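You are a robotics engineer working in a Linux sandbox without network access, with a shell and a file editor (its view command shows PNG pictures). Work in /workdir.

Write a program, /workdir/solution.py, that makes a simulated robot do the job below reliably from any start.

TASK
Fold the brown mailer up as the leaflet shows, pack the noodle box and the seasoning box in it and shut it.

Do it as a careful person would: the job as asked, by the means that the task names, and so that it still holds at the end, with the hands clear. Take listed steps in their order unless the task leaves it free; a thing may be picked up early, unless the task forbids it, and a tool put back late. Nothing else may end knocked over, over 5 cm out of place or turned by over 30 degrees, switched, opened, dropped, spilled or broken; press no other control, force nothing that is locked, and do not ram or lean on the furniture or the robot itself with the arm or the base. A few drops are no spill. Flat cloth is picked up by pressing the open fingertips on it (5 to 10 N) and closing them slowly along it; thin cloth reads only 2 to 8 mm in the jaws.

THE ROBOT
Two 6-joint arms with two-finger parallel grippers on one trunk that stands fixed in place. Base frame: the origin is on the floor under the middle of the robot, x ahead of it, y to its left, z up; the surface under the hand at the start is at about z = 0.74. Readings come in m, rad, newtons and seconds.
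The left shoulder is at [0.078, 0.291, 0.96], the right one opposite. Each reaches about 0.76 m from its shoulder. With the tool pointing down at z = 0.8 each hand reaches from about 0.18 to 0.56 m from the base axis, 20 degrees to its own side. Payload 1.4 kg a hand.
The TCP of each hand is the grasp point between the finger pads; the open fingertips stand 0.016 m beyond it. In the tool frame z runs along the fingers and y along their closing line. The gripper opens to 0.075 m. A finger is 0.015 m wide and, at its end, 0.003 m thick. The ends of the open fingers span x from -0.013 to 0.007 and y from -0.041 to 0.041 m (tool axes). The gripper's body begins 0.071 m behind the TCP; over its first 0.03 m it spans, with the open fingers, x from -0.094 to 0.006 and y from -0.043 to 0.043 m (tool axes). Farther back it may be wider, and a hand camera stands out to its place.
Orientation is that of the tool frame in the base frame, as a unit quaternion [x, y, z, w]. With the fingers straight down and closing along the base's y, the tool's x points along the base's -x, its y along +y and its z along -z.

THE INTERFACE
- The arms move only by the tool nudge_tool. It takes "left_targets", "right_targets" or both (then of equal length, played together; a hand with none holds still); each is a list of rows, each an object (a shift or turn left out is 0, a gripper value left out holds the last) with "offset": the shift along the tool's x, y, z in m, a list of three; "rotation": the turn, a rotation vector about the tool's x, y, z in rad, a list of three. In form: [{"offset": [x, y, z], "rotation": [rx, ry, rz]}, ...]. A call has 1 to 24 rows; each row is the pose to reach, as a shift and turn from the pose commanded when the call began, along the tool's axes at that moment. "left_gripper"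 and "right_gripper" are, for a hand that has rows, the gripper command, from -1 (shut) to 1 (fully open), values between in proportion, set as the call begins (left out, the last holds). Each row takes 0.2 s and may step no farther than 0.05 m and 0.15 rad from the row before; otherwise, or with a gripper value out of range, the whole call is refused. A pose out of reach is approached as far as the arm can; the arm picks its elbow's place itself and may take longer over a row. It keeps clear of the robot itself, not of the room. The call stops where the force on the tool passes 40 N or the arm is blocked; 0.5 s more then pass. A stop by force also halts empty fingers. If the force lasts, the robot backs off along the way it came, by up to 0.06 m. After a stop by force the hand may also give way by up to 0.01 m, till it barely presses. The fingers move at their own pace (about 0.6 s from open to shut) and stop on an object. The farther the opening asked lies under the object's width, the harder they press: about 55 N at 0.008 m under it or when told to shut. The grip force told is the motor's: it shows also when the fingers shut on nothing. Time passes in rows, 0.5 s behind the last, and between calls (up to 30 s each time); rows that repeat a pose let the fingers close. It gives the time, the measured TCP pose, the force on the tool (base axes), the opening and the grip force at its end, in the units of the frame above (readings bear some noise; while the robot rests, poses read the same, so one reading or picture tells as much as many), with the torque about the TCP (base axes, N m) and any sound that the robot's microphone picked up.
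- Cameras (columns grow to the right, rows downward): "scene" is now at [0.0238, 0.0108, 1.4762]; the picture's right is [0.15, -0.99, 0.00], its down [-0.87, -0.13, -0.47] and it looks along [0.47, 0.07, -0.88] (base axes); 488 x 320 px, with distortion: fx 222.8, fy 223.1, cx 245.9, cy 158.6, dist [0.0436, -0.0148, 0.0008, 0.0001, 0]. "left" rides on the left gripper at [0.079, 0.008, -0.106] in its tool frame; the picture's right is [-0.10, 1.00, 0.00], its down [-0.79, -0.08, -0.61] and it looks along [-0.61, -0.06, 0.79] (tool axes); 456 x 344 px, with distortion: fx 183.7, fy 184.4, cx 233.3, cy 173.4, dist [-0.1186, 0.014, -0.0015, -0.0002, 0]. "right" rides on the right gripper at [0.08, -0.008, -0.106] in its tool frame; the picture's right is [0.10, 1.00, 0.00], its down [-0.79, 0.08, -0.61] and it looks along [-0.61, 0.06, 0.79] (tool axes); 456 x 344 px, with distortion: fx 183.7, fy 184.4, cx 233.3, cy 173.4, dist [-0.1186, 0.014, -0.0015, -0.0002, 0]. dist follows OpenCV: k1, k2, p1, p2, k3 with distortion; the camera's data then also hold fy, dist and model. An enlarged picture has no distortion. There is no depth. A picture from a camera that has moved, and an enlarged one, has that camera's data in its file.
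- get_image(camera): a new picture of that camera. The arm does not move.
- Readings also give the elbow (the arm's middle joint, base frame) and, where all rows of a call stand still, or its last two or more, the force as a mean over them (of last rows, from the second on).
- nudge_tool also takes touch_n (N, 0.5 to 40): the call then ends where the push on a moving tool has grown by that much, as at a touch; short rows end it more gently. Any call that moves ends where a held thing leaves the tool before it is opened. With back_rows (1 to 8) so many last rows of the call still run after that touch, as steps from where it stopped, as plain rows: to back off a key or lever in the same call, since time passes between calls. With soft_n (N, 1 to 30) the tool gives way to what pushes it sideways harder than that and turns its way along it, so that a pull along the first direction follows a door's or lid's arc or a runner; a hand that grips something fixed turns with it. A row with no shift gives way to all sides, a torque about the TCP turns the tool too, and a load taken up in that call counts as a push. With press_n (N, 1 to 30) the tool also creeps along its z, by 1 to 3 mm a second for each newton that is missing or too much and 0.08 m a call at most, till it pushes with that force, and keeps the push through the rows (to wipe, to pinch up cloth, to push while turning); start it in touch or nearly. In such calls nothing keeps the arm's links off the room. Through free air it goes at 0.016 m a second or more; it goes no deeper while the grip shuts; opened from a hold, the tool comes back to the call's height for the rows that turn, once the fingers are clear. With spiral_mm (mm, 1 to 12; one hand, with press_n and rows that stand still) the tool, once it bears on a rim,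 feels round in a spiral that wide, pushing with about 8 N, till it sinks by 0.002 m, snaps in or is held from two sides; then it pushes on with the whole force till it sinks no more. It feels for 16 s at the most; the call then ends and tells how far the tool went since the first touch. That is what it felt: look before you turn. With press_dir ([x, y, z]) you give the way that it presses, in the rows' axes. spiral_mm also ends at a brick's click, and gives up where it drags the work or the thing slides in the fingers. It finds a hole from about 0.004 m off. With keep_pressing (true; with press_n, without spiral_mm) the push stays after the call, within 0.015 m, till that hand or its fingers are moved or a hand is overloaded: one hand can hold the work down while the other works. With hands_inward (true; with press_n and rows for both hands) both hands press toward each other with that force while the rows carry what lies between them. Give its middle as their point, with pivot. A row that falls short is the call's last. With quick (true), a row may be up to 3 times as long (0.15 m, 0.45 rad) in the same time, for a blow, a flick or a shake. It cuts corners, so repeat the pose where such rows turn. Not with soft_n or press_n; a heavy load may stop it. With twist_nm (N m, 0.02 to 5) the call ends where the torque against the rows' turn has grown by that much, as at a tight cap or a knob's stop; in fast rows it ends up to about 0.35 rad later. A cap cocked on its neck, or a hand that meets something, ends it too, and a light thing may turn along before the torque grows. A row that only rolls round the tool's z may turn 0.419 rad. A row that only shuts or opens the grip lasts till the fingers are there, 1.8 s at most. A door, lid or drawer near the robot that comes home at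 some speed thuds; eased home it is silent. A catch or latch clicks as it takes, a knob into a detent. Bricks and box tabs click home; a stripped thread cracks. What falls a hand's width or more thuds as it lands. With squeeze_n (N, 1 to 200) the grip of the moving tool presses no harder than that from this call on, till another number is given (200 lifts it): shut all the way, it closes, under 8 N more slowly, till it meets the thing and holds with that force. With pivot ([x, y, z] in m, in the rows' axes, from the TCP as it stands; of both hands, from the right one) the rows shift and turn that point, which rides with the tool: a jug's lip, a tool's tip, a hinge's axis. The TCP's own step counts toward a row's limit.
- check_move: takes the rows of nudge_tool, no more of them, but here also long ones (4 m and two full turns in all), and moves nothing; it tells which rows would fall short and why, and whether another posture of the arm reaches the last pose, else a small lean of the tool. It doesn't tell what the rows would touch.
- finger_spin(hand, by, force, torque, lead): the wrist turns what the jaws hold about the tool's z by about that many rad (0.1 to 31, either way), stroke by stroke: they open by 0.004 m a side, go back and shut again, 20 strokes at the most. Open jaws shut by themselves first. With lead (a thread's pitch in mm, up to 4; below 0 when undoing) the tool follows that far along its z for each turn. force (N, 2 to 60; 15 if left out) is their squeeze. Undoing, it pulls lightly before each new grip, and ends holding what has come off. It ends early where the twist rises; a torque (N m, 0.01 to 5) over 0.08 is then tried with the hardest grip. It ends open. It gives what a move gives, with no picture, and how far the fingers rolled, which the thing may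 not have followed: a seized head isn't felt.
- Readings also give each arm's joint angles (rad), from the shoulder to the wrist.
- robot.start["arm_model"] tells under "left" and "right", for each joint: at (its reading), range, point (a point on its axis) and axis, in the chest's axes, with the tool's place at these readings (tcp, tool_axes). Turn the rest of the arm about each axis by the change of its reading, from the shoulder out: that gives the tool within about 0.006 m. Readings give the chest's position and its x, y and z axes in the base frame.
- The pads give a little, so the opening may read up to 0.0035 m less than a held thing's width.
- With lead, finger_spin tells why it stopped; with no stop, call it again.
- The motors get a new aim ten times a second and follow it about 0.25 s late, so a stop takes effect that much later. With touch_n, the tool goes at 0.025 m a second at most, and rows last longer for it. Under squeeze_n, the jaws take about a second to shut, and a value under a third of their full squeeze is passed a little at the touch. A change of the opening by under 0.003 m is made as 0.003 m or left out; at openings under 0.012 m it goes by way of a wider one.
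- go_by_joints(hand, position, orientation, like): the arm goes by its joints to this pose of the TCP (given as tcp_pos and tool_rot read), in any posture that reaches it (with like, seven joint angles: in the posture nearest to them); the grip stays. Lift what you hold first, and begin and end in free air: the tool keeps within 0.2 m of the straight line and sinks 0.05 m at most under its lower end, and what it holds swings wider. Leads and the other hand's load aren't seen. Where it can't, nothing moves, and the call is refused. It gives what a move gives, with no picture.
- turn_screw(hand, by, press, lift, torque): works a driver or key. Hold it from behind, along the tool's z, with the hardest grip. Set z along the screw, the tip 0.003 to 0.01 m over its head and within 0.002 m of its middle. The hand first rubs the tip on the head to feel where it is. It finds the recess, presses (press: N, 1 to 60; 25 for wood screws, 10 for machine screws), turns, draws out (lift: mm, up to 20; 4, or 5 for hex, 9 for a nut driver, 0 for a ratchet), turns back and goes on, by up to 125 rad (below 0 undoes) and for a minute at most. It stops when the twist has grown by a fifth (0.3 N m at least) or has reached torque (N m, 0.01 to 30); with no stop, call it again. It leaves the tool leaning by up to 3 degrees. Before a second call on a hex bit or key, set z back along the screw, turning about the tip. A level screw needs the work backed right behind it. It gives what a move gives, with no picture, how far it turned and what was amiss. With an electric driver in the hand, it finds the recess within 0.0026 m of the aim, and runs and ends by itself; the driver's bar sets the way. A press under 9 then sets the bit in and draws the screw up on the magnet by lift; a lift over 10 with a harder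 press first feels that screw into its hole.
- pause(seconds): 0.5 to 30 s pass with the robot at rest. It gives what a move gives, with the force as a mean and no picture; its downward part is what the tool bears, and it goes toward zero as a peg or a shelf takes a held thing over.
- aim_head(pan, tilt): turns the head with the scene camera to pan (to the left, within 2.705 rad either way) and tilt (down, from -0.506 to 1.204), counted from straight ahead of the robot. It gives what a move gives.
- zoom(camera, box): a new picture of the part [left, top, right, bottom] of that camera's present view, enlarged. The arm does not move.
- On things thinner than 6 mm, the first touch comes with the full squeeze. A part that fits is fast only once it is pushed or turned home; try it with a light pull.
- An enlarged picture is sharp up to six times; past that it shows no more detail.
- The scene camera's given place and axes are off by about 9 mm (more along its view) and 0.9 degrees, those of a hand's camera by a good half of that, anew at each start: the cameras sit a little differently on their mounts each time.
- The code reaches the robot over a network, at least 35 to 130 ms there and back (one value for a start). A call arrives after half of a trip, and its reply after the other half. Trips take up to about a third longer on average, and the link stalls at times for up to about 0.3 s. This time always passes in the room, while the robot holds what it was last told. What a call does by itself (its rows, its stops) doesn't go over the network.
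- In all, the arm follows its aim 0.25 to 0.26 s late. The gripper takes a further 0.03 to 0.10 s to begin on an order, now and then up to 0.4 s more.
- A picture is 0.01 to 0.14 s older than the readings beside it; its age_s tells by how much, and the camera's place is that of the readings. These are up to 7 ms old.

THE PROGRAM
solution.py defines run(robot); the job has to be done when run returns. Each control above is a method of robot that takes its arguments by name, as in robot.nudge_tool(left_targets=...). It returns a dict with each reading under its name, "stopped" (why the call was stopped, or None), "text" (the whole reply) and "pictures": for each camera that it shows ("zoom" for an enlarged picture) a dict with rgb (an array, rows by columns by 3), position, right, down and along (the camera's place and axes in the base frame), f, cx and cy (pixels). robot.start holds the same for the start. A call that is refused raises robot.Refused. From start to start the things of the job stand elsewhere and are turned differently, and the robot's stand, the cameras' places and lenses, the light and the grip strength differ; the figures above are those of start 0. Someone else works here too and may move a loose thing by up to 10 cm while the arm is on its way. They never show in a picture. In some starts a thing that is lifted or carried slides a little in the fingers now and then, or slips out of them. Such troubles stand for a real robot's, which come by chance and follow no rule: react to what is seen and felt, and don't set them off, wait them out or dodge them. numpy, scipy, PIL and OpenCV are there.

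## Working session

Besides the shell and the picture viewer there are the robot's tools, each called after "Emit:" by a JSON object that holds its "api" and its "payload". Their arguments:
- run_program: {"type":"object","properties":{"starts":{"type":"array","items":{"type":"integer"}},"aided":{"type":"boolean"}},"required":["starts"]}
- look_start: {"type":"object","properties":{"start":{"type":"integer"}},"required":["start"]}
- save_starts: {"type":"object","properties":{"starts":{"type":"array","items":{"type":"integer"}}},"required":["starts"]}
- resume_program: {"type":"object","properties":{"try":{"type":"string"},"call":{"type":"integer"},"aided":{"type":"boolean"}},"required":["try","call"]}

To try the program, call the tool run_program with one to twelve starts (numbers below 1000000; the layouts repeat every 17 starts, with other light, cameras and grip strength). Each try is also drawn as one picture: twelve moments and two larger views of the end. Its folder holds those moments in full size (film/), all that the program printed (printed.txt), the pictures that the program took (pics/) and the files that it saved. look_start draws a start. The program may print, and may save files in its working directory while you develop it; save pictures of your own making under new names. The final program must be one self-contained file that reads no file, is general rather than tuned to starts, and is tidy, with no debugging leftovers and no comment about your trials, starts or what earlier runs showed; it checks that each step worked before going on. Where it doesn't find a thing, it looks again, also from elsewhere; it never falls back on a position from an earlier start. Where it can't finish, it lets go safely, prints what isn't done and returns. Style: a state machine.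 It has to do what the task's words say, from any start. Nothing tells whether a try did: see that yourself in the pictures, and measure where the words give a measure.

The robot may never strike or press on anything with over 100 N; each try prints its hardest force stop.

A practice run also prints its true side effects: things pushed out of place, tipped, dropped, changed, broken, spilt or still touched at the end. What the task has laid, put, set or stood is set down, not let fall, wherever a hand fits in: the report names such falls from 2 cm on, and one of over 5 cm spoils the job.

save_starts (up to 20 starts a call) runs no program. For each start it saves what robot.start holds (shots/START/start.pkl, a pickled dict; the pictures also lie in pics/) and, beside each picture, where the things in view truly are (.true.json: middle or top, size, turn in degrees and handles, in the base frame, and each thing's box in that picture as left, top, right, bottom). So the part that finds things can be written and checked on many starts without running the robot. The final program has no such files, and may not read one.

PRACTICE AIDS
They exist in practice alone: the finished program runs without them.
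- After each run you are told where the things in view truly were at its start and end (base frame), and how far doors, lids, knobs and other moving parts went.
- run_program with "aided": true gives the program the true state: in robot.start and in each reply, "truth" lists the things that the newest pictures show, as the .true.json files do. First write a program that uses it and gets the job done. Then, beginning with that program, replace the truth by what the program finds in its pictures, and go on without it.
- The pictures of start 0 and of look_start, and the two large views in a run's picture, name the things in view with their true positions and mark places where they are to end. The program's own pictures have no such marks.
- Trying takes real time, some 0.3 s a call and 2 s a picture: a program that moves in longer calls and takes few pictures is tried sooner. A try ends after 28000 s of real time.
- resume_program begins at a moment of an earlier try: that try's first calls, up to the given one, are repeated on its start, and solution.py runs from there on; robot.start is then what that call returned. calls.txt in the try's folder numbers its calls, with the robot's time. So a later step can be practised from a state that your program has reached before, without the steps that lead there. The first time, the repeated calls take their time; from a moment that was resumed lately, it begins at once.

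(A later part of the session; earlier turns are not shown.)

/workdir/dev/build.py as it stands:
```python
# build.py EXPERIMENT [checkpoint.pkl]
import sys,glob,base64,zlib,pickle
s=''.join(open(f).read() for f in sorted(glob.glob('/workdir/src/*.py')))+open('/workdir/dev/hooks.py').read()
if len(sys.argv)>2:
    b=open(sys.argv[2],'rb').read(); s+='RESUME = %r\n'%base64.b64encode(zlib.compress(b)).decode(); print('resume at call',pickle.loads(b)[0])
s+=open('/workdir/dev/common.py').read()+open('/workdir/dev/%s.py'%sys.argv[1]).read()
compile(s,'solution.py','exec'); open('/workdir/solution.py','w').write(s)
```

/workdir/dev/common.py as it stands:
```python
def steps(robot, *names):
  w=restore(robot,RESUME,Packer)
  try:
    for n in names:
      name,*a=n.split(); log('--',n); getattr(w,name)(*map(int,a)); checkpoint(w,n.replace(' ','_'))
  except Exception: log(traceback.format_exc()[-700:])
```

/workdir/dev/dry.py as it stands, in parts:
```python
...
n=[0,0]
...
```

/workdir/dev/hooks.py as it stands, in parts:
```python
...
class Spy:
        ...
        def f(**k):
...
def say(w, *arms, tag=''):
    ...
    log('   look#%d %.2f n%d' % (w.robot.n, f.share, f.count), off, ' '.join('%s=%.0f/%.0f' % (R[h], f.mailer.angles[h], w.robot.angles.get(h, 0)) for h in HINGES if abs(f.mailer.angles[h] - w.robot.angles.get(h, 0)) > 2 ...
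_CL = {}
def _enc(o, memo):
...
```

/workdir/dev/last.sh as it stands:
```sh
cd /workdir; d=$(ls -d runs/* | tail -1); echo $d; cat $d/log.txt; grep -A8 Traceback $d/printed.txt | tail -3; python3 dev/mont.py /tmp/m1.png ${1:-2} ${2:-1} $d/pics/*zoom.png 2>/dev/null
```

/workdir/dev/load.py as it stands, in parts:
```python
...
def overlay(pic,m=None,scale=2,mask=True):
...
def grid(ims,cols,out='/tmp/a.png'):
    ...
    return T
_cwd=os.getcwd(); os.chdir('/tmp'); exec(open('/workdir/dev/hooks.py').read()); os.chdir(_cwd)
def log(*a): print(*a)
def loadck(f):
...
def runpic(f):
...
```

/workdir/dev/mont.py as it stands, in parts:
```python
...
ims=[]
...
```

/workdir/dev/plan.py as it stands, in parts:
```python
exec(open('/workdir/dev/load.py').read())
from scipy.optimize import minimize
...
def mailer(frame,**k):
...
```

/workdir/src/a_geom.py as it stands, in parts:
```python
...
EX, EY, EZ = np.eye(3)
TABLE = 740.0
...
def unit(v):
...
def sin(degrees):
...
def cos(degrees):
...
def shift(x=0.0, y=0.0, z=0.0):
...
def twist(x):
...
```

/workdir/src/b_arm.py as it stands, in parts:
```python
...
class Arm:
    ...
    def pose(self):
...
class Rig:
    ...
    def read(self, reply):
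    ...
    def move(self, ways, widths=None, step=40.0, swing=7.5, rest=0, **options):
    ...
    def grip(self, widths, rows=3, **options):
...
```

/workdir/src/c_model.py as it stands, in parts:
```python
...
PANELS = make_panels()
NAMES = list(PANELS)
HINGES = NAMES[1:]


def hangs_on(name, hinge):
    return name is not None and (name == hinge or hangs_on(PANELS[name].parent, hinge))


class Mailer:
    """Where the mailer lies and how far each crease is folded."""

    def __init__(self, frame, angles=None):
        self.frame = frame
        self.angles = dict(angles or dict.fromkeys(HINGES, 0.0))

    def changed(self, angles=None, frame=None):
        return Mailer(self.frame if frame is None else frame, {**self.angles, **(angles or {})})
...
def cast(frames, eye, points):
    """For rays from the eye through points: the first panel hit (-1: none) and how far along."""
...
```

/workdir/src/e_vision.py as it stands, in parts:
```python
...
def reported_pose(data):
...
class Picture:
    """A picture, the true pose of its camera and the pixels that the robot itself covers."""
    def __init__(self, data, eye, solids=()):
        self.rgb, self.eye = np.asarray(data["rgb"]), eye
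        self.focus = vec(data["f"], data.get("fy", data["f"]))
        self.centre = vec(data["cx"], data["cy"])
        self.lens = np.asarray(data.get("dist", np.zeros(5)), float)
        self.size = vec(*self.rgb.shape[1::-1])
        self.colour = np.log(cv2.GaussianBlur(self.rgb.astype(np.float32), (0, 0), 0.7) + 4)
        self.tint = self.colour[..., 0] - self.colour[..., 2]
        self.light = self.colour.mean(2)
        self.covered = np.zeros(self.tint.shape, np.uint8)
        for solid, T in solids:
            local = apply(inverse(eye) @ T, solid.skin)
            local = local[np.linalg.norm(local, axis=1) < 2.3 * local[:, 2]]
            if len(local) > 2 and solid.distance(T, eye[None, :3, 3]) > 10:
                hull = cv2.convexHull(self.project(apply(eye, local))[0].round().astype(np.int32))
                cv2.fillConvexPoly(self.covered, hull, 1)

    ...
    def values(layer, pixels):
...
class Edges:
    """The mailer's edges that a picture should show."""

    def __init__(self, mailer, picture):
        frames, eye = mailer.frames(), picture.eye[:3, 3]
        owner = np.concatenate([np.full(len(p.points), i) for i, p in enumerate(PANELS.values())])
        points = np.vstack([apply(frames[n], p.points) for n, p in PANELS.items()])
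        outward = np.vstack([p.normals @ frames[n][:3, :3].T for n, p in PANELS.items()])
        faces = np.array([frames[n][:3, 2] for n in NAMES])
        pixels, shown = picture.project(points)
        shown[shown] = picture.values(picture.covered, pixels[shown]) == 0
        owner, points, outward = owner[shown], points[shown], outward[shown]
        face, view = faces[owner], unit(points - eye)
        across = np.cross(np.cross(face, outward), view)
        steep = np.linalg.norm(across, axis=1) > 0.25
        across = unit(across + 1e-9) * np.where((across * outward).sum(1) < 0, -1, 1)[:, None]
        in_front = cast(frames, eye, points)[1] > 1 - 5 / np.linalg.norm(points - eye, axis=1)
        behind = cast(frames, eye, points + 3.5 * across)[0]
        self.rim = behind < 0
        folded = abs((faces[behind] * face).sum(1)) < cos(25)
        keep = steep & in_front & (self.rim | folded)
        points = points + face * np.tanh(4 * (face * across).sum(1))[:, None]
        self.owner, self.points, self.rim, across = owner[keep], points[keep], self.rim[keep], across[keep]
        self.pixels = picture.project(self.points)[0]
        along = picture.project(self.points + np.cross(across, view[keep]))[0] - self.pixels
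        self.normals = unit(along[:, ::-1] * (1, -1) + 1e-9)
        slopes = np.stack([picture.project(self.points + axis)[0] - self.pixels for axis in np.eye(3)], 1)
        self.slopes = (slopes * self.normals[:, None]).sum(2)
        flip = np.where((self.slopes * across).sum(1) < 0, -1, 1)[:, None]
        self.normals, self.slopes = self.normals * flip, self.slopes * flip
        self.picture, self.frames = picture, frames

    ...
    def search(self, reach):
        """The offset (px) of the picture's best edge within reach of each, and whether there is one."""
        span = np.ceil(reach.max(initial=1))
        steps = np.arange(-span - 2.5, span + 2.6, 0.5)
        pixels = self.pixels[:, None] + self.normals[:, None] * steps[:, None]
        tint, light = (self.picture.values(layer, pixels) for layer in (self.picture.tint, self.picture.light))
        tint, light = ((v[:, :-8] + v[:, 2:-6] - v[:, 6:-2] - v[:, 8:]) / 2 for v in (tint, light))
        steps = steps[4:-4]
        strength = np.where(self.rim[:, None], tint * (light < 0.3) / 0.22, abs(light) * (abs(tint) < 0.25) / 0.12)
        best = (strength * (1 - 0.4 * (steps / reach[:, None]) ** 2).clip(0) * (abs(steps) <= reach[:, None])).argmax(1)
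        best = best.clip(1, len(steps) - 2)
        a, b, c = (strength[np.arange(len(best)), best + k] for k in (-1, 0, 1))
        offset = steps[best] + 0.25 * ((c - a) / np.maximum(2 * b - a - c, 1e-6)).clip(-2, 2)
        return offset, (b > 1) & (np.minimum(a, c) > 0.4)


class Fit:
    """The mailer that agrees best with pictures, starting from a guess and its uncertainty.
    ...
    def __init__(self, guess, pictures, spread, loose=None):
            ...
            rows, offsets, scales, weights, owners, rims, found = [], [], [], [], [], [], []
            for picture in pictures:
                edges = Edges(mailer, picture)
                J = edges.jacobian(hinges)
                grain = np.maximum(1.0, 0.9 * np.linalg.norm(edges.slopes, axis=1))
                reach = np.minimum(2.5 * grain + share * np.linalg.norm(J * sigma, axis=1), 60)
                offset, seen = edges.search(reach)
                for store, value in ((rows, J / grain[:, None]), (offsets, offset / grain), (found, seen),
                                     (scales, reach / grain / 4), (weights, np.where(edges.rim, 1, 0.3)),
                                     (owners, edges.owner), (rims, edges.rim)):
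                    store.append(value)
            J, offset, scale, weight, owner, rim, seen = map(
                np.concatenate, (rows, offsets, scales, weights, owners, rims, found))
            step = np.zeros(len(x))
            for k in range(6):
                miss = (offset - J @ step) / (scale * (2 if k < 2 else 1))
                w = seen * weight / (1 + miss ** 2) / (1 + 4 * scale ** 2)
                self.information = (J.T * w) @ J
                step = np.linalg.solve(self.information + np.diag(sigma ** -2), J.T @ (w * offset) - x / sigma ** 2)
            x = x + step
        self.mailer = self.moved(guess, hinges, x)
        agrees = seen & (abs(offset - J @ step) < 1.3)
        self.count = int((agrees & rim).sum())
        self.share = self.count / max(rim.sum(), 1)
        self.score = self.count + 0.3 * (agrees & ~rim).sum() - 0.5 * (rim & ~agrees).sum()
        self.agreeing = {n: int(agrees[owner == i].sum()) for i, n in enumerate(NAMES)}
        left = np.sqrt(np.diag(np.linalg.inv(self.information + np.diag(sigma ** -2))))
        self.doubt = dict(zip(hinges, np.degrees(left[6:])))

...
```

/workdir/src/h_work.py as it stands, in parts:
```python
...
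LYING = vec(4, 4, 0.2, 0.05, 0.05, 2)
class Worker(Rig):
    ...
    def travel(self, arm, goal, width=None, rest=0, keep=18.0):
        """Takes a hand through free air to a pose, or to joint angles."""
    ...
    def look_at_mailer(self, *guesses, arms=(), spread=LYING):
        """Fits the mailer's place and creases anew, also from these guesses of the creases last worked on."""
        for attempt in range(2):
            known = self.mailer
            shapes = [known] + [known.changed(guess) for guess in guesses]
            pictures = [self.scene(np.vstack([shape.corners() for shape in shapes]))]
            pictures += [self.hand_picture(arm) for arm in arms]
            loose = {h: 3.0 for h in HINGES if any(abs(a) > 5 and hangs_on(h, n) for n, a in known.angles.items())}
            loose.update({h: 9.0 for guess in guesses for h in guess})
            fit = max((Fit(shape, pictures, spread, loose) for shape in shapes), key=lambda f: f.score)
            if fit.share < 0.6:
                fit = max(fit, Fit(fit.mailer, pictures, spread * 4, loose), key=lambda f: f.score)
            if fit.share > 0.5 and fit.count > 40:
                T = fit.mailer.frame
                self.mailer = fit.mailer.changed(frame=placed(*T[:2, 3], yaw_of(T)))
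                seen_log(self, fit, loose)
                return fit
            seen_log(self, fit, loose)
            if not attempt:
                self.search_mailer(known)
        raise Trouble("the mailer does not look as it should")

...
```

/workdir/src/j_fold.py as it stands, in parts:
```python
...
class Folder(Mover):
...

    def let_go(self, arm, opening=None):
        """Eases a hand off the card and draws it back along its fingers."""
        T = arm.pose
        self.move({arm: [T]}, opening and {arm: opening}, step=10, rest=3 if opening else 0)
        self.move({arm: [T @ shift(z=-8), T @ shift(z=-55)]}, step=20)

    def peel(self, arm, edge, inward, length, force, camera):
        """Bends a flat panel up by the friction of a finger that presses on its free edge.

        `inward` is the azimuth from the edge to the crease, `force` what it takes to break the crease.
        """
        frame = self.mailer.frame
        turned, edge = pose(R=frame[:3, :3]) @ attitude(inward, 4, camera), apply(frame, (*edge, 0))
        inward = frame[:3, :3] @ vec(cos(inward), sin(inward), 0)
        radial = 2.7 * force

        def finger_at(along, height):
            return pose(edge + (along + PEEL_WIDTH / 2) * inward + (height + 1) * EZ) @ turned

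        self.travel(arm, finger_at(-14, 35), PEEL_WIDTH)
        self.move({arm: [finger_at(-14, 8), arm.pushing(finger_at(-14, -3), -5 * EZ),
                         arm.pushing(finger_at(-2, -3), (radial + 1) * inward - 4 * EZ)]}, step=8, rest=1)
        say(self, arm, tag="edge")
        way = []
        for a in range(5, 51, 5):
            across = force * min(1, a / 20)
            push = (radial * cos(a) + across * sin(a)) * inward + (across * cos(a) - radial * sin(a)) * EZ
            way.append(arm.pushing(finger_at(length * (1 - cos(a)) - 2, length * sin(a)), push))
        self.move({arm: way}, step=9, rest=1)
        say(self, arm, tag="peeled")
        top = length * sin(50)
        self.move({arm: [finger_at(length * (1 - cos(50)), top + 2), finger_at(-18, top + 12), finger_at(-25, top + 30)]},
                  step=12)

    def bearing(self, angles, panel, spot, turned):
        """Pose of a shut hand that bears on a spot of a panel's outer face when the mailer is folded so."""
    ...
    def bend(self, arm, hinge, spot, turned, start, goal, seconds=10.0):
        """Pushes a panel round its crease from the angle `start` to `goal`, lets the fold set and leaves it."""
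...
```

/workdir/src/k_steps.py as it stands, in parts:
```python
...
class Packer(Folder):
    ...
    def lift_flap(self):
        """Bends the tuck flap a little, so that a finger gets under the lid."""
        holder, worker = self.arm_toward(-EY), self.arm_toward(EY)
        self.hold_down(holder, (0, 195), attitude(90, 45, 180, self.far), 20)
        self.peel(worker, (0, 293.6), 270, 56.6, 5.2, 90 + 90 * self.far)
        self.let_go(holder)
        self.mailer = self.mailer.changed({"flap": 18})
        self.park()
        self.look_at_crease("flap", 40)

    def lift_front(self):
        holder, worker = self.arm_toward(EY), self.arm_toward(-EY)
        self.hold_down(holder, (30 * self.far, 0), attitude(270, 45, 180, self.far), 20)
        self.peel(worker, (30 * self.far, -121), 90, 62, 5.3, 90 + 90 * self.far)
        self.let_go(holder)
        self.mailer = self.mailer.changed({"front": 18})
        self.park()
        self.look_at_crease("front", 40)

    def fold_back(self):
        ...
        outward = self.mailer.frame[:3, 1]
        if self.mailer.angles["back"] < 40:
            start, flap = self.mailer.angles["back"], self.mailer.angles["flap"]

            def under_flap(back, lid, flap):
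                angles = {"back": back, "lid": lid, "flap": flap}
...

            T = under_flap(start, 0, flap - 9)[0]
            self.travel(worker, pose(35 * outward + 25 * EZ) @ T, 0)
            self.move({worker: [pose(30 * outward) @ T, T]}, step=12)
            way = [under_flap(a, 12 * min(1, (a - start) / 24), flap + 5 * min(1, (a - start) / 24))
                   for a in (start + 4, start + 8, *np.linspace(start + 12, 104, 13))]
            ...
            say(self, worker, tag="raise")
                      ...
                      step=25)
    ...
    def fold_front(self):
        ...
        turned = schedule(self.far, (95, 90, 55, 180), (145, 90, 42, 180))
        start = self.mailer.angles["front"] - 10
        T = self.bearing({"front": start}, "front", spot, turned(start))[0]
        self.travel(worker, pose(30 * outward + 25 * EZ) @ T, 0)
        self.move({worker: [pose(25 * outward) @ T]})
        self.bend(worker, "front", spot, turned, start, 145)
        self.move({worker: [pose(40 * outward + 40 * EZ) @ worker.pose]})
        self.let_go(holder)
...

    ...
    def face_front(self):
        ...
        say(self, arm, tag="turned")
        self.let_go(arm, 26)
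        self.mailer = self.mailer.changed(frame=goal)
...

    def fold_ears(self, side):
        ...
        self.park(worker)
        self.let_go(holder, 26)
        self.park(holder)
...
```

View /tmp/m1.png

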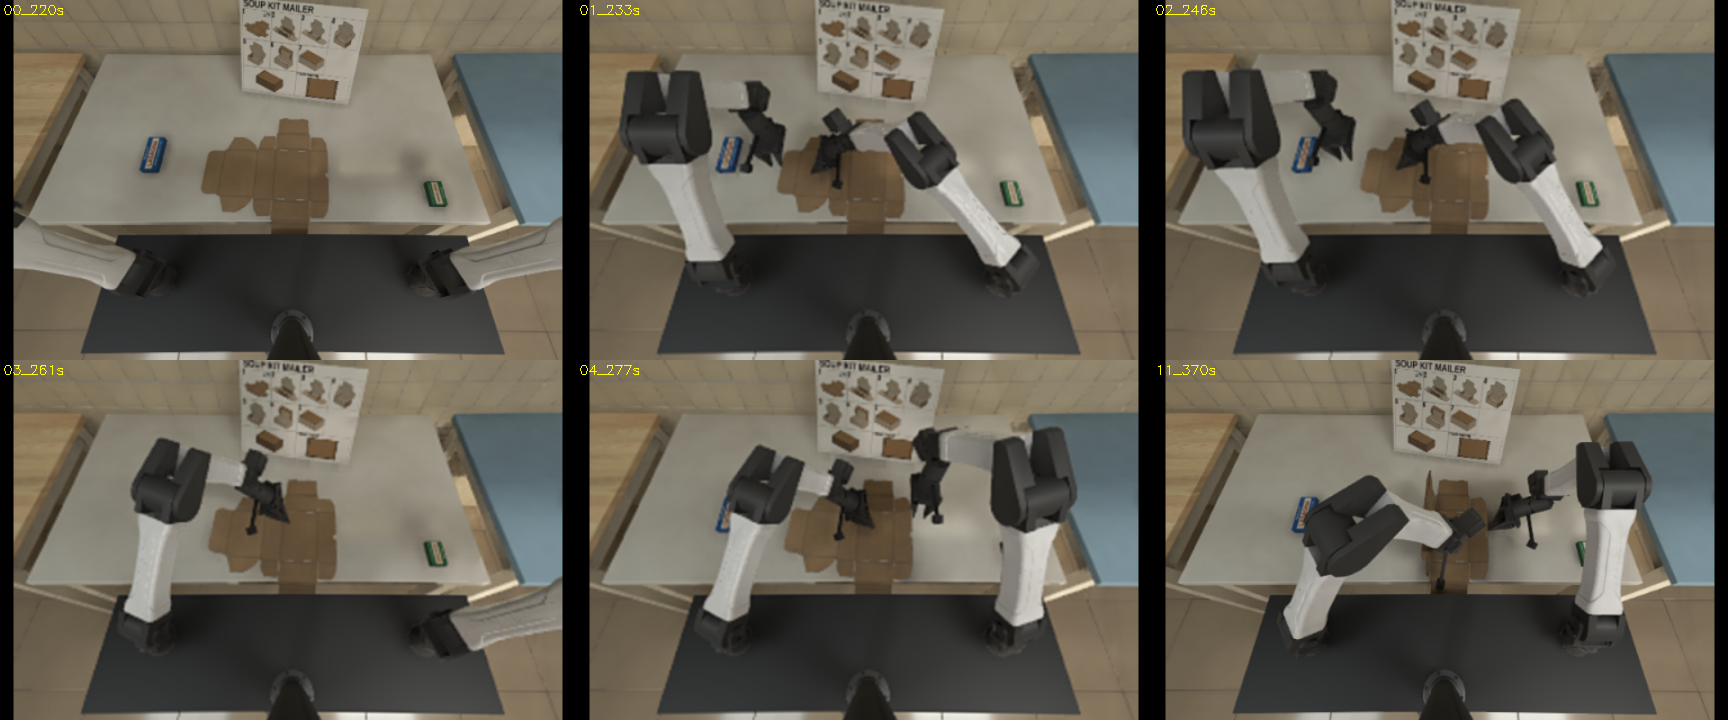

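```bash
cd /workdir && python3 - <<'E'
p='src/j_fold.py'; s=open(p).read()
a=s.index("    def let_go"); b=s.index("    def peel")
s=s[:a]+'''    def let_go(self, arm):
        """Lifts fingertips off the card that they pin."""
        T = shift(z=14) @ arm.pose
        self.move({arm: [arm.pose, T]}, step=7, rest=1)
        self.move({arm: [T @ shift(z=-45)]})
        say(self, arm, tag="let go")

    def release(self, arm, opening=26.0):
        """Opens the fingers and draws them back."""
        self.grip({arm: opening})
        self.move({arm: [arm.aim @ shift(z=-55)]}, step=20)

    def slip_under(self, arm, T, outward):
        """Brings shut fingertips down beside a raised edge and slides them to the pose T under it, off the table."""
        T = shift(z=max(0, TABLE + 8 - T[2, 3])) @ T
        self.travel(arm, pose(32 * outward + 25 * EZ) @ T, 0)
        self.move({arm: [pose(30 * outward + 4 * EZ) @ T]}, step=12, rest=1)
        say(self, arm, tag="beside %.1f" % (T[2, 3] - TABLE + 4))
        sunk = np.clip(T[2, 3] + 4 - arm.pose[2, 3], 0, 8)
        self.move({arm: [pose(22 * outward + sunk * EZ) @ T, pose(sunk * EZ) @ T]}, step=8)
        say(self, arm, tag="under")

'''+s[b:]
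s=s.replace("for a in range(5, 51, 5):","for a in range(5, 61, 5):").replace('''        top = length * sin(50)
        self.move({arm: [finger_at(length * (1 - cos(50)), top + 2), finger_at(-18, top + 12), finger_at(-25, top + 30)]},
                  step=12)''','''        top = length * sin(60)
        self.move({arm: [finger_at(length / 2, top + 2), finger_at(-12, top + 8), finger_at(-20, top + 28)]}, step=12)''')
open(p,'w').write(s)
p='src/k_steps.py'; s=open(p).read()
s=s.replace("self.let_go(arm, 26)","self.release(arm)").replace("self.let_go(holder, 26)","self.release(holder)")
s=s.replace('''            T = under_flap(start, 0, flap - 9)[0]
            self.travel(worker, pose(35 * outward + 25 * EZ) @ T, 0)
            self.move({worker: [pose(30 * outward) @ T, T]}, step=12)
''','''            self.slip_under(worker, under_flap(start, 0, flap - 6)[0], outward)
''')
s=s.replace('''        start = self.mailer.angles["front"] - 10
        T = self.bearing({"front": start}, "front", spot, turned(start))[0]
        self.travel(worker, pose(30 * outward + 25 * EZ) @ T, 0)
        self.move({worker: [pose(25 * outward) @ T]})
        self.bend(worker, "front", spot, turned, start, 145)
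''','''        start = self.mailer.angles["front"]
        self.slip_under(worker, self.bearing({"front": start - 6}, "front", spot, turned(start))[0], outward)
        self.bend(worker, "front", spot, turned, start + 4, 145)
''').replace('{"flap": 18}','{"flap": 24}').replace('{"front": 18}','{"front": 24}')
open(p,'w').write(s)
E
python3 dev/build.py x4 runs/020_start0/ck_flat.pkl; python3 dev/dry.py | tail -3
```

```text
resume at call 115
-- fold_ears 1
-- fold_ears -1
calls 84 rows 923
```

Emit:
{"api": "resume_program", "payload": {"try": "020_start0", "call": 115, "aided": true}}

```text
start 0: the program ran to its end; ended at 565 s after 123 calls; force stops 0; side effects: none; picture: runs/029_start0/film.png
truly, at the start (base frame, m): brown mailer middle [0.408, -0.043, 0.741], turned -27.0 degrees; noodle box middle [0.5, 0.472, 0.751], turned 47.0 degrees; brown mailer inside top [0.41, -0.039, 0.743], turned -27.0 degrees; seasoning box middle [0.326, -0.277, 0.749], turned 115.0 degrees; brown mailer front wall middle [0.367, -0.123, 0.741], turned to 0.0 degrees (shut 90.0, open 0.0); brown mailer left front ear middle [0.26, -0.066, 0.741], turned to -0.0 degrees (shut 90.0, open 0.0); brown mailer left outer wall middle [0.293, 0.017, 0.741], turned to -0.0 degrees (shut 90.0, open 0.0); brown mailer left back ear middle [0.342, 0.092, 0.741], turned to 0.0 degrees (shut 90.0, open 0.0); brown mailer left lid wing middle [0.393, 0.168, 0.741], turned to 0.0 degrees (shut 90.0, open 0.0); brown mailer left wall top middle [0.262, 0.033, 0.741], turned to -0.0 degrees (shut 90.0, open 0.0); brown mailer left inner wall middle [0.231, 0.049, 0.741], turned to -0.0 degrees (shut 90.0, open 0.0); brown mailer right front ear middle [0.475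, -0.178, 0.741], turned to -0.0 degrees (shut 90.0, open 0.0); brown mailer back wall middle [0.45, 0.038, 0.741], turned to -0.0 degrees (shut 90.0, open 0.0); brown mailer right outer wall middle [0.524, -0.103, 0.741], turned to -0.0 degrees (shut 90.0, open 0.0); brown mailer lid middle [0.491, 0.117, 0.741], turned to -0.0 degrees (shut 90.0, open 0.0); brown mailer right wall top middle [0.554, -0.119, 0.741], turned to 0.0 degrees (shut 90.0, open 0.0)
truly, at the end (base frame, m): brown mailer middle [0.372, -0.009, 0.741], turned -88.0 degrees; noodle box middle [0.464, 0.47, 0.751], turned 1.0 degrees; brown mailer inside top [0.376, -0.009, 0.743], turned -88.0 degrees; seasoning box middle [0.32, -0.453, 0.749], turned 180.0 degrees
truly, parts that move: brown mailer front wall turns from 90 (shut) to 0 (open) degrees: 0 at the start, 0 to 133.2 on the way, 79.2 at the end; brown mailer left front ear turns from 90 (shut) to 0 (open) degrees: -0 at the start, -0 to 144.6 on the way, 86 at the end; brown mailer left outer wall turns from 90 (shut) to 0 (open) degrees: -0 at the start, -0 to 2.2 on the way, 0.1 at the end; brown mailer left back ear turns from 90 (shut) to 0 (open) degrees: 0 at the start, -20.6 to 134.8 on the way, 79.9 at the end; brown mailer left lid wing turns from 90 (shut) to 0 (open) degrees: 0 at the start, 0 to 1.4 on the way, 1.1 at the end; brown mailer left wall top turns from 90 (shut) to 0 (open) degrees: -0 at the start, -0 to -0 on the way, -0 at the end; brown mailer left inner wall turns from 90 (shut) to 0 (open) degrees: -0 at the start, -0 to -0 on the way, -0 at the end; brown mailer right front ear turns from 90 (shut) to 0 (open) degrees: -0 at the start, -0.1 to 146.2 on the way, 86.9 at the end
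```

```bash
cd /workdir; bash dev/last.sh 4 0.7 | cut -c1-170
```

```text
runs/029_start0
-- lift_flap
   look#118 0.82 n180 off[3. 1.] -0.2 
#119 230s hold r [ -6.3 195.    4.1] P[  0.   2. -25.] w0 M[395, 0, 742] y-2.0 t0 
#121 237s edge l [ -2.7 278.    0.2] P[  1. -15.  -6.] w31 M[395, 0, 742] y-2.0 t0 
#122 240s peeled l [ -3.1 255.7  45.1] P[  1. -12.  -1.] w31 M[395, 0, 742] y-2.0 t0 T=53
#125 247s let go r [ -3.2 164.5  44.9] P[-1. -5.  3.] w0 M[390, -18, 742] y-3.0 t0 Lbe=1 Lw=1 T=23
   look#129 0.82 n264 off[3. 2.] -0.4 T=24/23
== checkpoint lift_flap call 129 t 257 M[390, -18, 742] y-3.0 t0 
-- lift_front
   look#131 0.83 n236 off[3. 1.] -0.4 
#132 265s hold l [26.8  1.2  5.2] P[ -1.  -3. -25.] w0 M[390, -18, 741] y-3.0 t0 Lbe=1 Lfe=1
#134 273s edge r [  28.  -105.5    0. ] P[ 1. 15. -3.] w31 M[390, -18, 741] y-3.0 t0 Lbe=1 Lfe=1
#135 276s peeled r [ 28.1 -79.4  51.3] P[ 1. 12. -3.] w31 M[390, -18, 741] y-3.0 t0 F=55 Lbe=1 Lfe=1
#138 283s let go l [31.8 32.3 45.3] P[-1.  4.  4.] w0 M[390, -18, 741] y-3.0 t0 F=24 Lbe=1 Lfe=1
   look#141 0.82 n262 off[3. 2.] -0.4 F=21/24
== checkpoint lift_front call 141 t 291 M[390, -18, 741] y-3.0 t0 
-- fold_back
   look#143 0.77 n232 off[3. 2.] -0.4 F=21/24
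#144 299s hold r [ -5.1 -32.7   5. ] P[  1.   2. -17.] w0 M[390, -17, 741] y-3.0 t0 F=19 Lbe=1 Lfe=1
#146 304s beside 13.0 l [ -2.  306.   14.6] P[ 0. -1. -1.] w0 M[390, -17, 741] y-3.0 t0 F=19 Lfe=1 Lw=1 T=23
#147 305s under l [ -5.1 275.    6.7] P[ 1. -0.  1.] w0 M[390, -17, 741] y-3.0 t0 F=19 Lfe=1 Lw=1 T=23
#149 313s raise l [ -5.7 -34.8 192. ] P[ 1. -2. -2.] w0 M[390, -17, 741] y-3.0 t0 B=104 F=18 Lbe=1 Lfe=1 Lw=1 Lid=10 T=31
   look#152 0.78 n224 off[2. 1.] -0.1 B=54/54
#154 328s bend back 145 short 4.0 l [-0.3 17.4 37.3] P[-0. -4. -9.] w0 M[390, -17, 741] y-3.0 t0 B=139 F=18 Lbe=-7 Lfe=1 Lw=1 Rbe=-7 T=25
#155 330s bend back 145 short 1.5 l [-0.6 15.8 35.4] P[  0.  -5. -10.] w0 M[390, -17, 741] y-3.0 t0 B=141 F=18 Lbe=-13 Lfe=1 Lw=1 Rbe=-13 T=25
#157 341s held l [-0.1 14.5 33.6] P[-0. -5. -9.] w0 M[390, -17, 741] y-3.0 t0 B=144 F=18 Lbe=-21 Lfe=1 Lw=1 Rbe=-21 T=25
#161 349s let go r [  0.6 -69.6  39.6] P[-2. -6.  4.] w0 M[390, -17, 741] y-3.0 t0 B=84 F=18 Lbe=-8 Lfe=1 Lw=1 Rbe=-8 T=25
   look#164 0.77 n243 off[2. 2.] -0.1 B=82/84 Lid=4/0 Rbe=-4/-8 Lbe=-6/-8
== checkpoint fold_back call 164 t 357 M[390, -17, 741] y-3.0 t0 
-- fold_front
   look#167 0.76 n209 off[3. 2.] -0.0 Lid=3/0
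#168 368s hold l [-38.8  23.    4.6] P[  3.  -0. -19.] w0 M[390, -17, 741] y-3.0 t0 B=84 F=18 Lbe=-8 Lfe=1 Lw=1 Rbe=-8
#170 373s beside 12.0 r [  31.2 -138.    10.7] P[0. 1. 1.] w0 M[390, -17, 741] y-3.0 t0 B=84 F=18 Lbe=-8 Lfe=1 Lw=1 Rbe=-8
#171 375s under r [  29.4 -107.5    7.6] P[1. 1. 1.] w0 M[390, -17, 741] y-3.0 t0 B=84 F=19 Lbe=-8 Lfe=1 Lw=1 Rbe=-8
#172 379s bend front 145 short 1.3 r [ 27.  -21.9  31.3] P[ 1.  2. -3.] w0 M[394, -9, 741] y2.0 t0 B=81 F=131 Lbe=-8 Lw=1 Rbe=-8
#173 380s bend front 145 short 0.6 r [ 26.7 -21.5  30.7] P[ 1.  2. -3.] w0 M[394, -9, 741] y2.0 t0 B=81 F=132 Lbe=-8 Lw=1 Rbe=-8
#174 390s held r [ 26.9 -21.1  30.3] P[ 1.  2. -3.] w0 M[394, -9, 741] y2.0 t0 B=81 F=133 Lbe=-8 Lw=1 Rbe=-8
#178 397s let go l [-60.8  18.   51. ] P[-4.  2.  7.] w0 M[394, -9, 741] y2.0 t0 B=81 F=79 Lbe=-8 Lw=1 T=25
   look#182 0.80 n260 off[3. 2.] -0.4 F=79/79
== checkpoint fold_front call 182 t 408 M[394, -9, 741] y2.0 t0 
-- face_front
   look#185 0.60 n73 off[3. 2.] -0.4 
#187 419s pinch l [-35.8 -64.8  42. ] P[ 1. -1. -3.] w3 M[395, -13, 741] y2.0 t0 B=80 F=89 Lbe=-8 Lw=1 T=25
#188 424s turned l [-77.   37.5  40.7] P[-1.  2.  4.] w3 M[375, -10, 742] y-89.0 t0 B=79 F=89 Lbe=-8 Lw=1 Rbe=-8
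   look#192 0.94 n366 off[3. 2.] -0.0 
== checkpoint face_front call 192 t 433 M[375, -10, 741] y-89.0 t0 
-- fold_ears 1
   look#194 0.94 n285 off[3. 1.] -0.0 
#196 442s pinch l [-60.9 -65.   40.3] P[-0. -0. -1.] w3 M[369, -12, 741] y-89.0 t0 B=78 F=89 Lbe=-8 Lw=1 T=24
   look#197 0.94 n270 off[3. 1.] -0.2 F=86/89
#199 451s bend ('back ear', 1) 138 short -0.4 r [64.9 31.2 31.4] P[ 2. -1.  4.] w0 M[369, -12, 741] y-89.0 t0 B=74 F=89 Rbe=133
#200 462s held r [64.4 31.8 32.5] P[ 3. -2.  6.] w0 M[369, -11, 741] y-89.0 t0 B=74 F=89 Rbe=133
   look#203 0.92 n255 off[2. 1.] 0.0 Rbe=78/79
   look#204 0.91 n251 off[3. 1.] 0.0 
#206 473s bend ('front ear', 1) 138 short -3.4 r [ 66.9 -29.5  29.1] P[-1. -0. -2.] w0 M[373, -10, 742] y-88.0 t0 B=74 F=89 Lbe=-8 Rbe=79 Rfe=146
#207 484s held r [ 66.8 -30.   29. ] P[-1. -0. -1.] w0 M[373, -10, 742] y-88.0 t0 B=74 F=89 Lbe=-8 Rbe=79 Rfe=146
   look#210 0.95 n245 off[3. 1.] -0.1 Rfe=-3/87
   look#215 0.92 n347 off[3. 1.] 0.0 Rfe=-3/87
== checkpoint fold_ears_1 call 215 t 498 M[373, -9, 741] y-89.0 t0 
-- fold_ears -1
   look#217 0.93 n287 off[3. 1.] -0.0 Rfe=-3/87
#219 508s pinch r [ 59.8 -64.   42.1] P[-0.  0. -2.] w3 M[368, -7, 741] y-88.0 t0 B=74 F=90 Rbe=78 Rfe=87 T=24
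   look#220 0.95 n275 off[3. 1.] -0.4 F=87/90 Rfe=-2/87
#222 518s bend ('back ear', -1) 138 short -0.9 l [-65.   34.8  34.2] P[ 1.  2. -1.] w0 M[368, -7, 741] y-88.0 t0 B=73 F=89 Lbe=135 Lw=1 Rbe=78 Rfe=87
#223 528s held l [-65.   35.2  34.3] P[ 1.  2. -1.] w0 M[368, -7, 741] y-88.0 t0 B=72 F=89 Lbe=135 Lw=1 Rbe=78 Rfe=87
   look#226 0.90 n252 off[3. 1.] -0.6 Rfe=-2/87 Lbe=79/80
   look#227 0.91 n255 off[3. 2.] -0.6 Rfe=-2/87
#229 539s bend ('front ear', -1) 138 short -2.8 l [-67.  -28.7  27.9] P[-0. -1. -0.] w0 M[372, -8, 742] y-89.0 t0 B=72 F=89 Lbe=80 Lfe=144 Lw=1 Rbe=78 Rfe=87
#230 550s held l [-66.9 -29.3  27.4] P[-1. -1.  0.] w0 M[371, -8, 741] y-89.0 t0 B=72 F=89 Lbe=80 Lfe=145 Lw=1 Rbe=78 Rfe=87
   look#233 0.89 n224 off[3. 1.] -0.4 Rfe=-2/87 Lfe=44/86
   look#238 0.94 n334 off[3. 2.] -0.6 Rfe=-2/87 Lfe=44/86
== checkpoint fold_ears_-1 call 238 t 565 M[372, -9, 741] y-88.0 t0 
```

```bash
cd /workdir; ls runs/029_start0/pics | grep png | tr '\n' ' '; python3 dev/mont.py /tmp/m1.png 2 1.4 runs/029_start0/pics/{210,215,233,238}_zoom.png
```

```text
143_zoom.png 146_zoom.png 159_zoom.png 162_zoom.png 174_zoom.png 176_zoom.png 186_zoom.png 200_zoom.png 203_zoom.png 220_zoom.png 224_zoom.png 231_zoom.png 234_zoom.png 237_zoom.png 244_zoom.png 245_zoom.png 252_zoom.png 257_zoom.png 259_zoom.png 262_zoom.png 269_zoom.png 270_zoom.png 277_zoom.png 282_zoom.png [ WARN:0@0.010] global loadsave.cpp:275 findDecoder imread_('runs/029_start0/pics/210_zoom.png'): can't open/read file: check file path/integrity
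Traceback (most recent call last):
  File "/workdir/dev/mont.py", line 6, in <module>
    im=cv2.imread(f); im=cv2.resize(im,None,fx=sc,fy=sc,interpolation=cv2.INTER_AREA if sc<1 else cv2.INTER_CUBIC)
                         ~~~~~~~~~~^^^^^^^^^^^^^^^^^^^^^^^^^^^^^^^^^^^^^^^^^^^^^^^^^^^^^^^^^^^^^^^^^^^^^^^^^^^^^^^
cv2.error: OpenCV(4.12.0) /io/opencv/modules/imgproc/src/resize.cpp:4208: error: (-215:Assertion failed) !ssize.empty() in function 'resize'
```

View /tmp/m1.png

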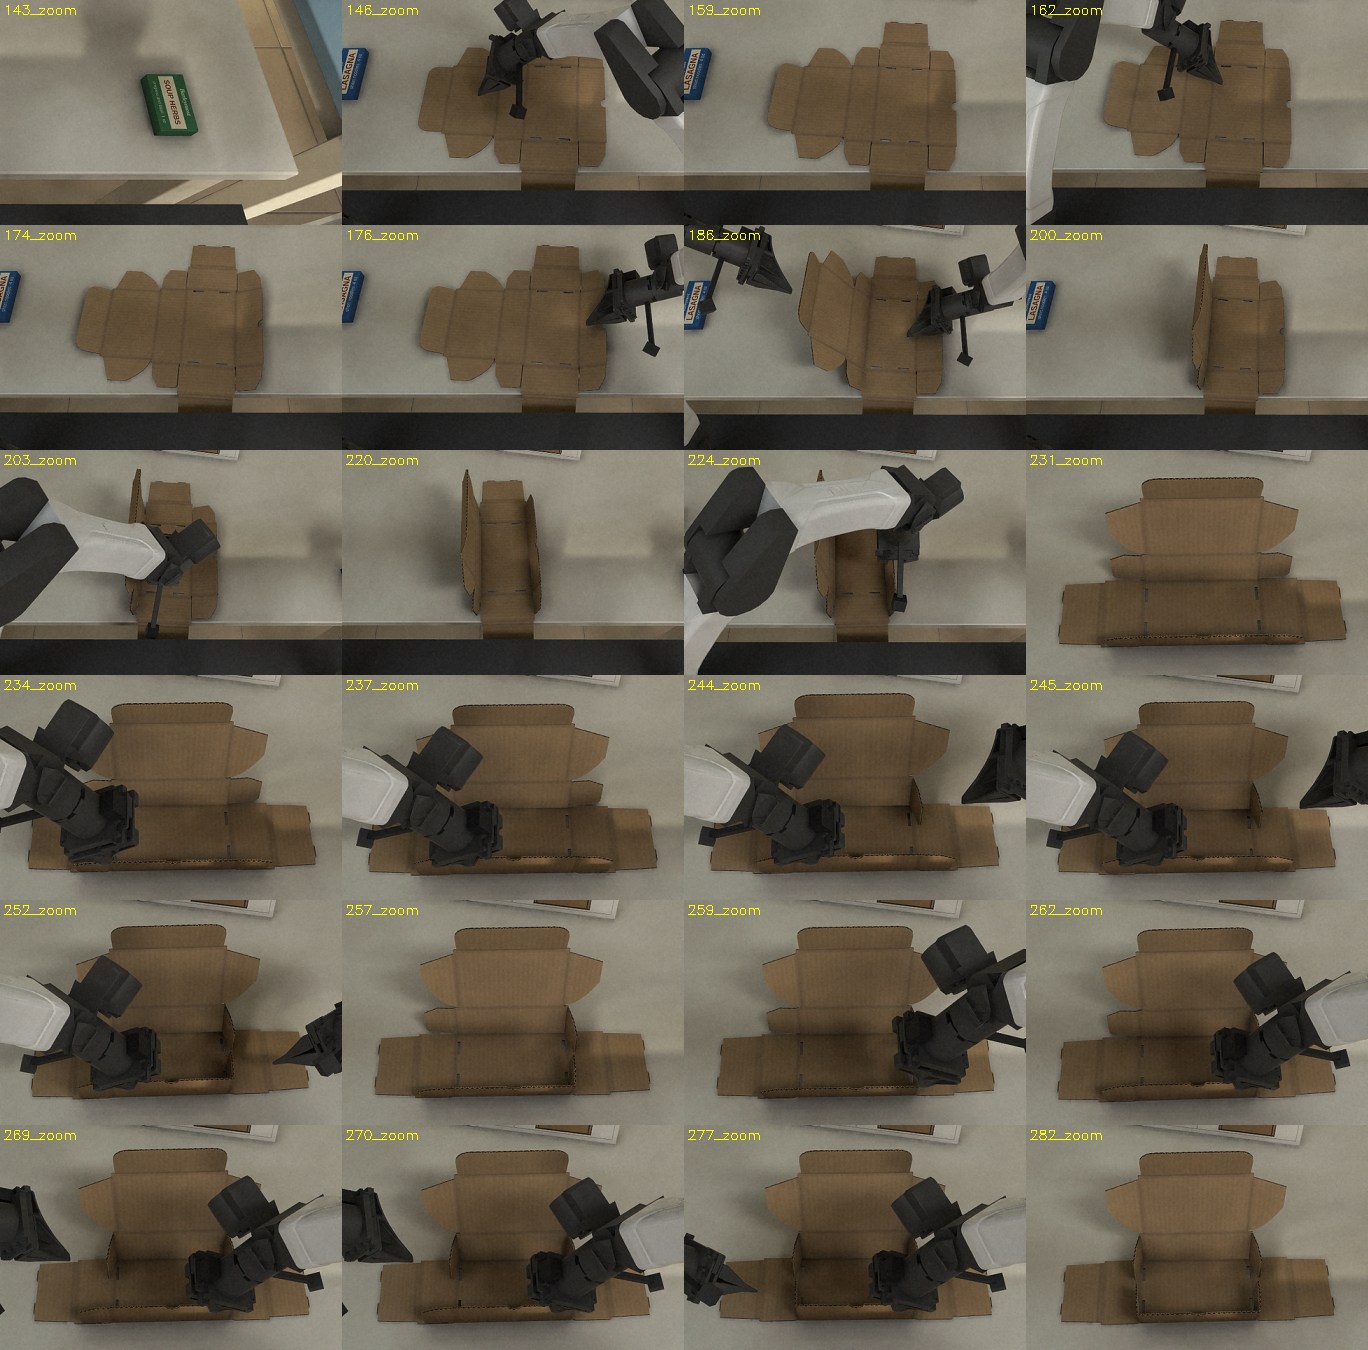

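```bash
cd /workdir; python3 - <<'E'
exec(open('dev/load.py').read())
w=loadck('runs/029_start0/ck_fold_ears_-1.pkl'); d=runpic('runs/029_start0/pics/282_zoom.png')
p=Picture(d,reported_pose(d)@twist(w.head_error))
m=w.mailer.changed({('front ear',1):87,('front ear',-1):86})
a=overlay(p,None,3,False); b=overlay(p,m,3,False)
grid([a[350:900,150:1350],b[350:900,150:1350]],1)
E
```

```text
(no output)
```

View /tmp/a.png

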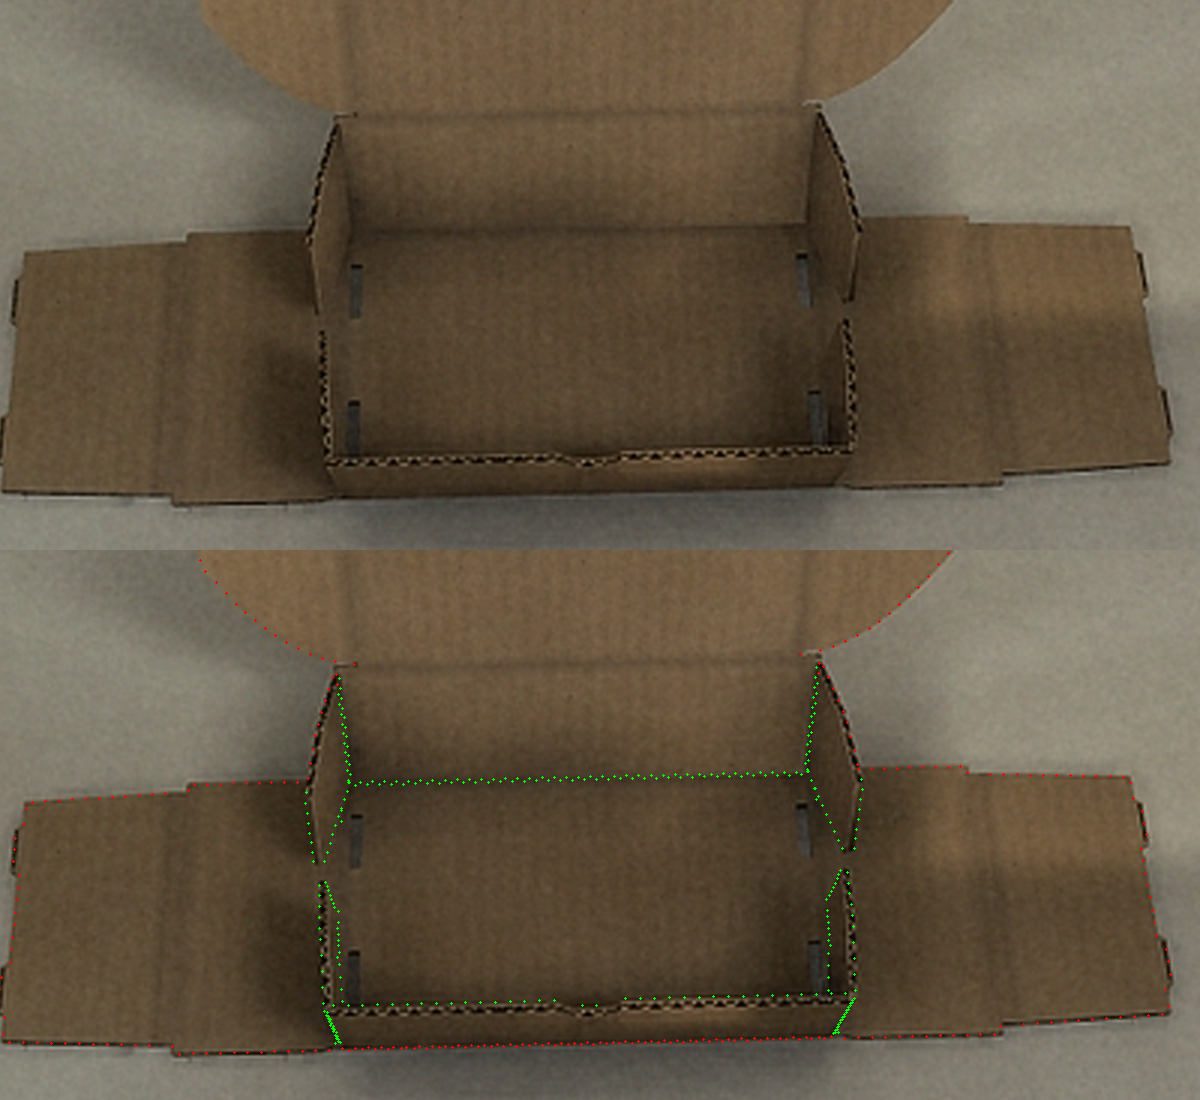

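```bash
cd /workdir && python3 - <<'E'
p='src/c_model.py'; s=open(p).read()
s=s.replace('''HINGES = NAMES[1:]

''','''HINGES = NAMES[1:]


def cut_edges(name):
    """Which points on a panel's outline lie on a cut edge, not on a crease."""
    points, cut = PANELS[name].points, True
    for hinge in HINGES:
        if name in (hinge, PANELS[hinge].parent):
            cut &= abs((points - PANELS[hinge].pivot) @ PANELS[hinge].outward) > 1
    return cut


CUT = np.concatenate([cut_edges(name) for name in NAMES])

''')
open(p,'w').write(s)
p='src/e_vision.py'; s=open(p).read()
s=s.replace('''        self.covered = np.zeros(self.tint.shape, np.uint8)
''','''        dark = cv2.morphologyEx(self.light, cv2.MORPH_BLACKHAT, cv2.getStructuringElement(cv2.MORPH_ELLIPSE, (9, 9)))
        self.flutes = cv2.GaussianBlur(dark, (0, 0), 1.2)
        self.covered = np.zeros(self.tint.shape, np.uint8)
''')
s=s.replace('''    """The mailer's edges that a picture should show."""''','''    """The mailer's edges that a picture should show: its rim, and cut edges as dark lines before the card."""''')
s=s.replace('''        owner, points, outward = owner[shown], points[shown], outward[shown]
''','''        owner, points, outward, cut = owner[shown], points[shown], outward[shown], CUT[shown]
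''')
s=s.replace('''        steep = np.linalg.norm(across, axis=1) > 0.25
        across = unit(across + 1e-9) * np.where((across * outward).sum(1) < 0, -1, 1)[:, None]
''','''        steep = np.linalg.norm(across, axis=1) > 0.25
        across = unit(across + 1e-9) * np.where((across * outward).sum(1) < 0, -1, 1)[:, None]
''')
a=s.index("        behind = cast(frames"); b=s.index("        self.owner, self.points")
s=s[:a]+'''        self.rim = cast(frames, eye, points + 3.5 * across)[0] < 0
        keep = steep & in_front & (self.rim | (cut & ((outward * view).sum(1) < -0.5)))
        points = points + face * (self.rim * np.tanh(4 * (face * across).sum(1)))[:, None]
'''+s[b:]
s=s.replace('''        strength = np.where(self.rim[:, None], tint * (light < 0.3) / 0.22, abs(light) * (abs(tint) < 0.25) / 0.12)
''','''        flutes = self.picture.values(self.picture.flutes, pixels[:, 4:-4])
        strength = np.where(self.rim[:, None], tint * (light < 0.3) / 0.22, flutes / 0.13)
''')
s=s.replace("(weights, np.where(edges.rim, 1, 0.3))","(weights, np.where(edges.rim, 1, 0.6))")
s=s.replace("self.score = self.count + 0.3 * (agrees & ~rim).sum() - 0.5 * (rim & ~agrees).sum()","self.score = agrees.sum() - 0.5 * (~agrees).sum()")
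open(p,'w').write(s)
p='src/h_work.py'; s=open(p).read()
s=s.replace("            fit = max((Fit(shape, pictures","            keep_look(self, pictures, guesses, spread)\n            fit = max((Fit(shape, pictures")
open(p,'w').write(s)
p='dev/hooks.py'; s=open(p).read()
s=s.replace("_CL = {}","""def keep_look(w, pictures, guesses, spread):
    P = [dict(rgb=p.rgb, eye=p.eye, f=p.focus[0], fy=p.focus[1], cx=p.centre[0], cy=p.centre[1], dist=p.lens, covered=p.covered) for p in pictures]
    pickle.dump((w.robot.n, P, w.mailer.frame, w.mailer.angles, guesses, spread, dict(w.robot.angles), w.robot.now.get('brown mailer')), open('looks.pkl', 'ab'))
_CL = {}""")
open(p,'w').write(s)
E
cat > /tmp/v.py <<'E'
exec(open('/workdir/dev/load.py').read())
w=loadck('runs/029_start0/ck_fold_ears_-1.pkl'); d=runpic('runs/029_start0/pics/282_zoom.png')
p=Picture(d,reported_pose(d)@twist(w.head_error))
m=w.mailer.changed({('front ear',1):87,('front ear',-1):86})
loose={h:3 for h in HINGES if m.angles[h]>5}
for h in (('front ear',1),('front ear',-1),('back ear',1),'front'):
  t=time.time(); print(h,[ '%d>%.0f:%.0f'%(a,f.mailer.angles[h],f.score) for a in (0,22,44,66,88,110) for f in [Fit(m.changed({h:a}),[p],LYING,{**loose,h:9})]],time.time()-t)
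a=cv2.resize(np.dstack([(p.flutes*500).clip(0,255).astype(np.uint8)]*3),None,fx=3,fy=3); b=overlay(p,m,3,False)
grid([a[350:900,150:1350],b[350:900,150:1350]],1)
E
python3 /tmp/v.py
```

```text
('front ear', 1) ['0>-2:348', '22>22:352', '44>44:351', '66>85:360', '88>86:364', '110>114:344'] 0.6263093948364258
('front ear', -1) ['0>-2:350', '22>22:354', '44>44:354', '66>66:354', '88>86:366', '110>112:342'] 0.6213469505310059
('back ear', 1) ['0>0:337', '22>22:340', '44>44:331', '66>78:353', '88>78:353', '110>101:330'] 0.5805344581604004
front ['0>-0:230', '22>19:230', '44>69:361', '66>69:360', '88>83:364', '110>109:300'] 0.5985012054443359
```

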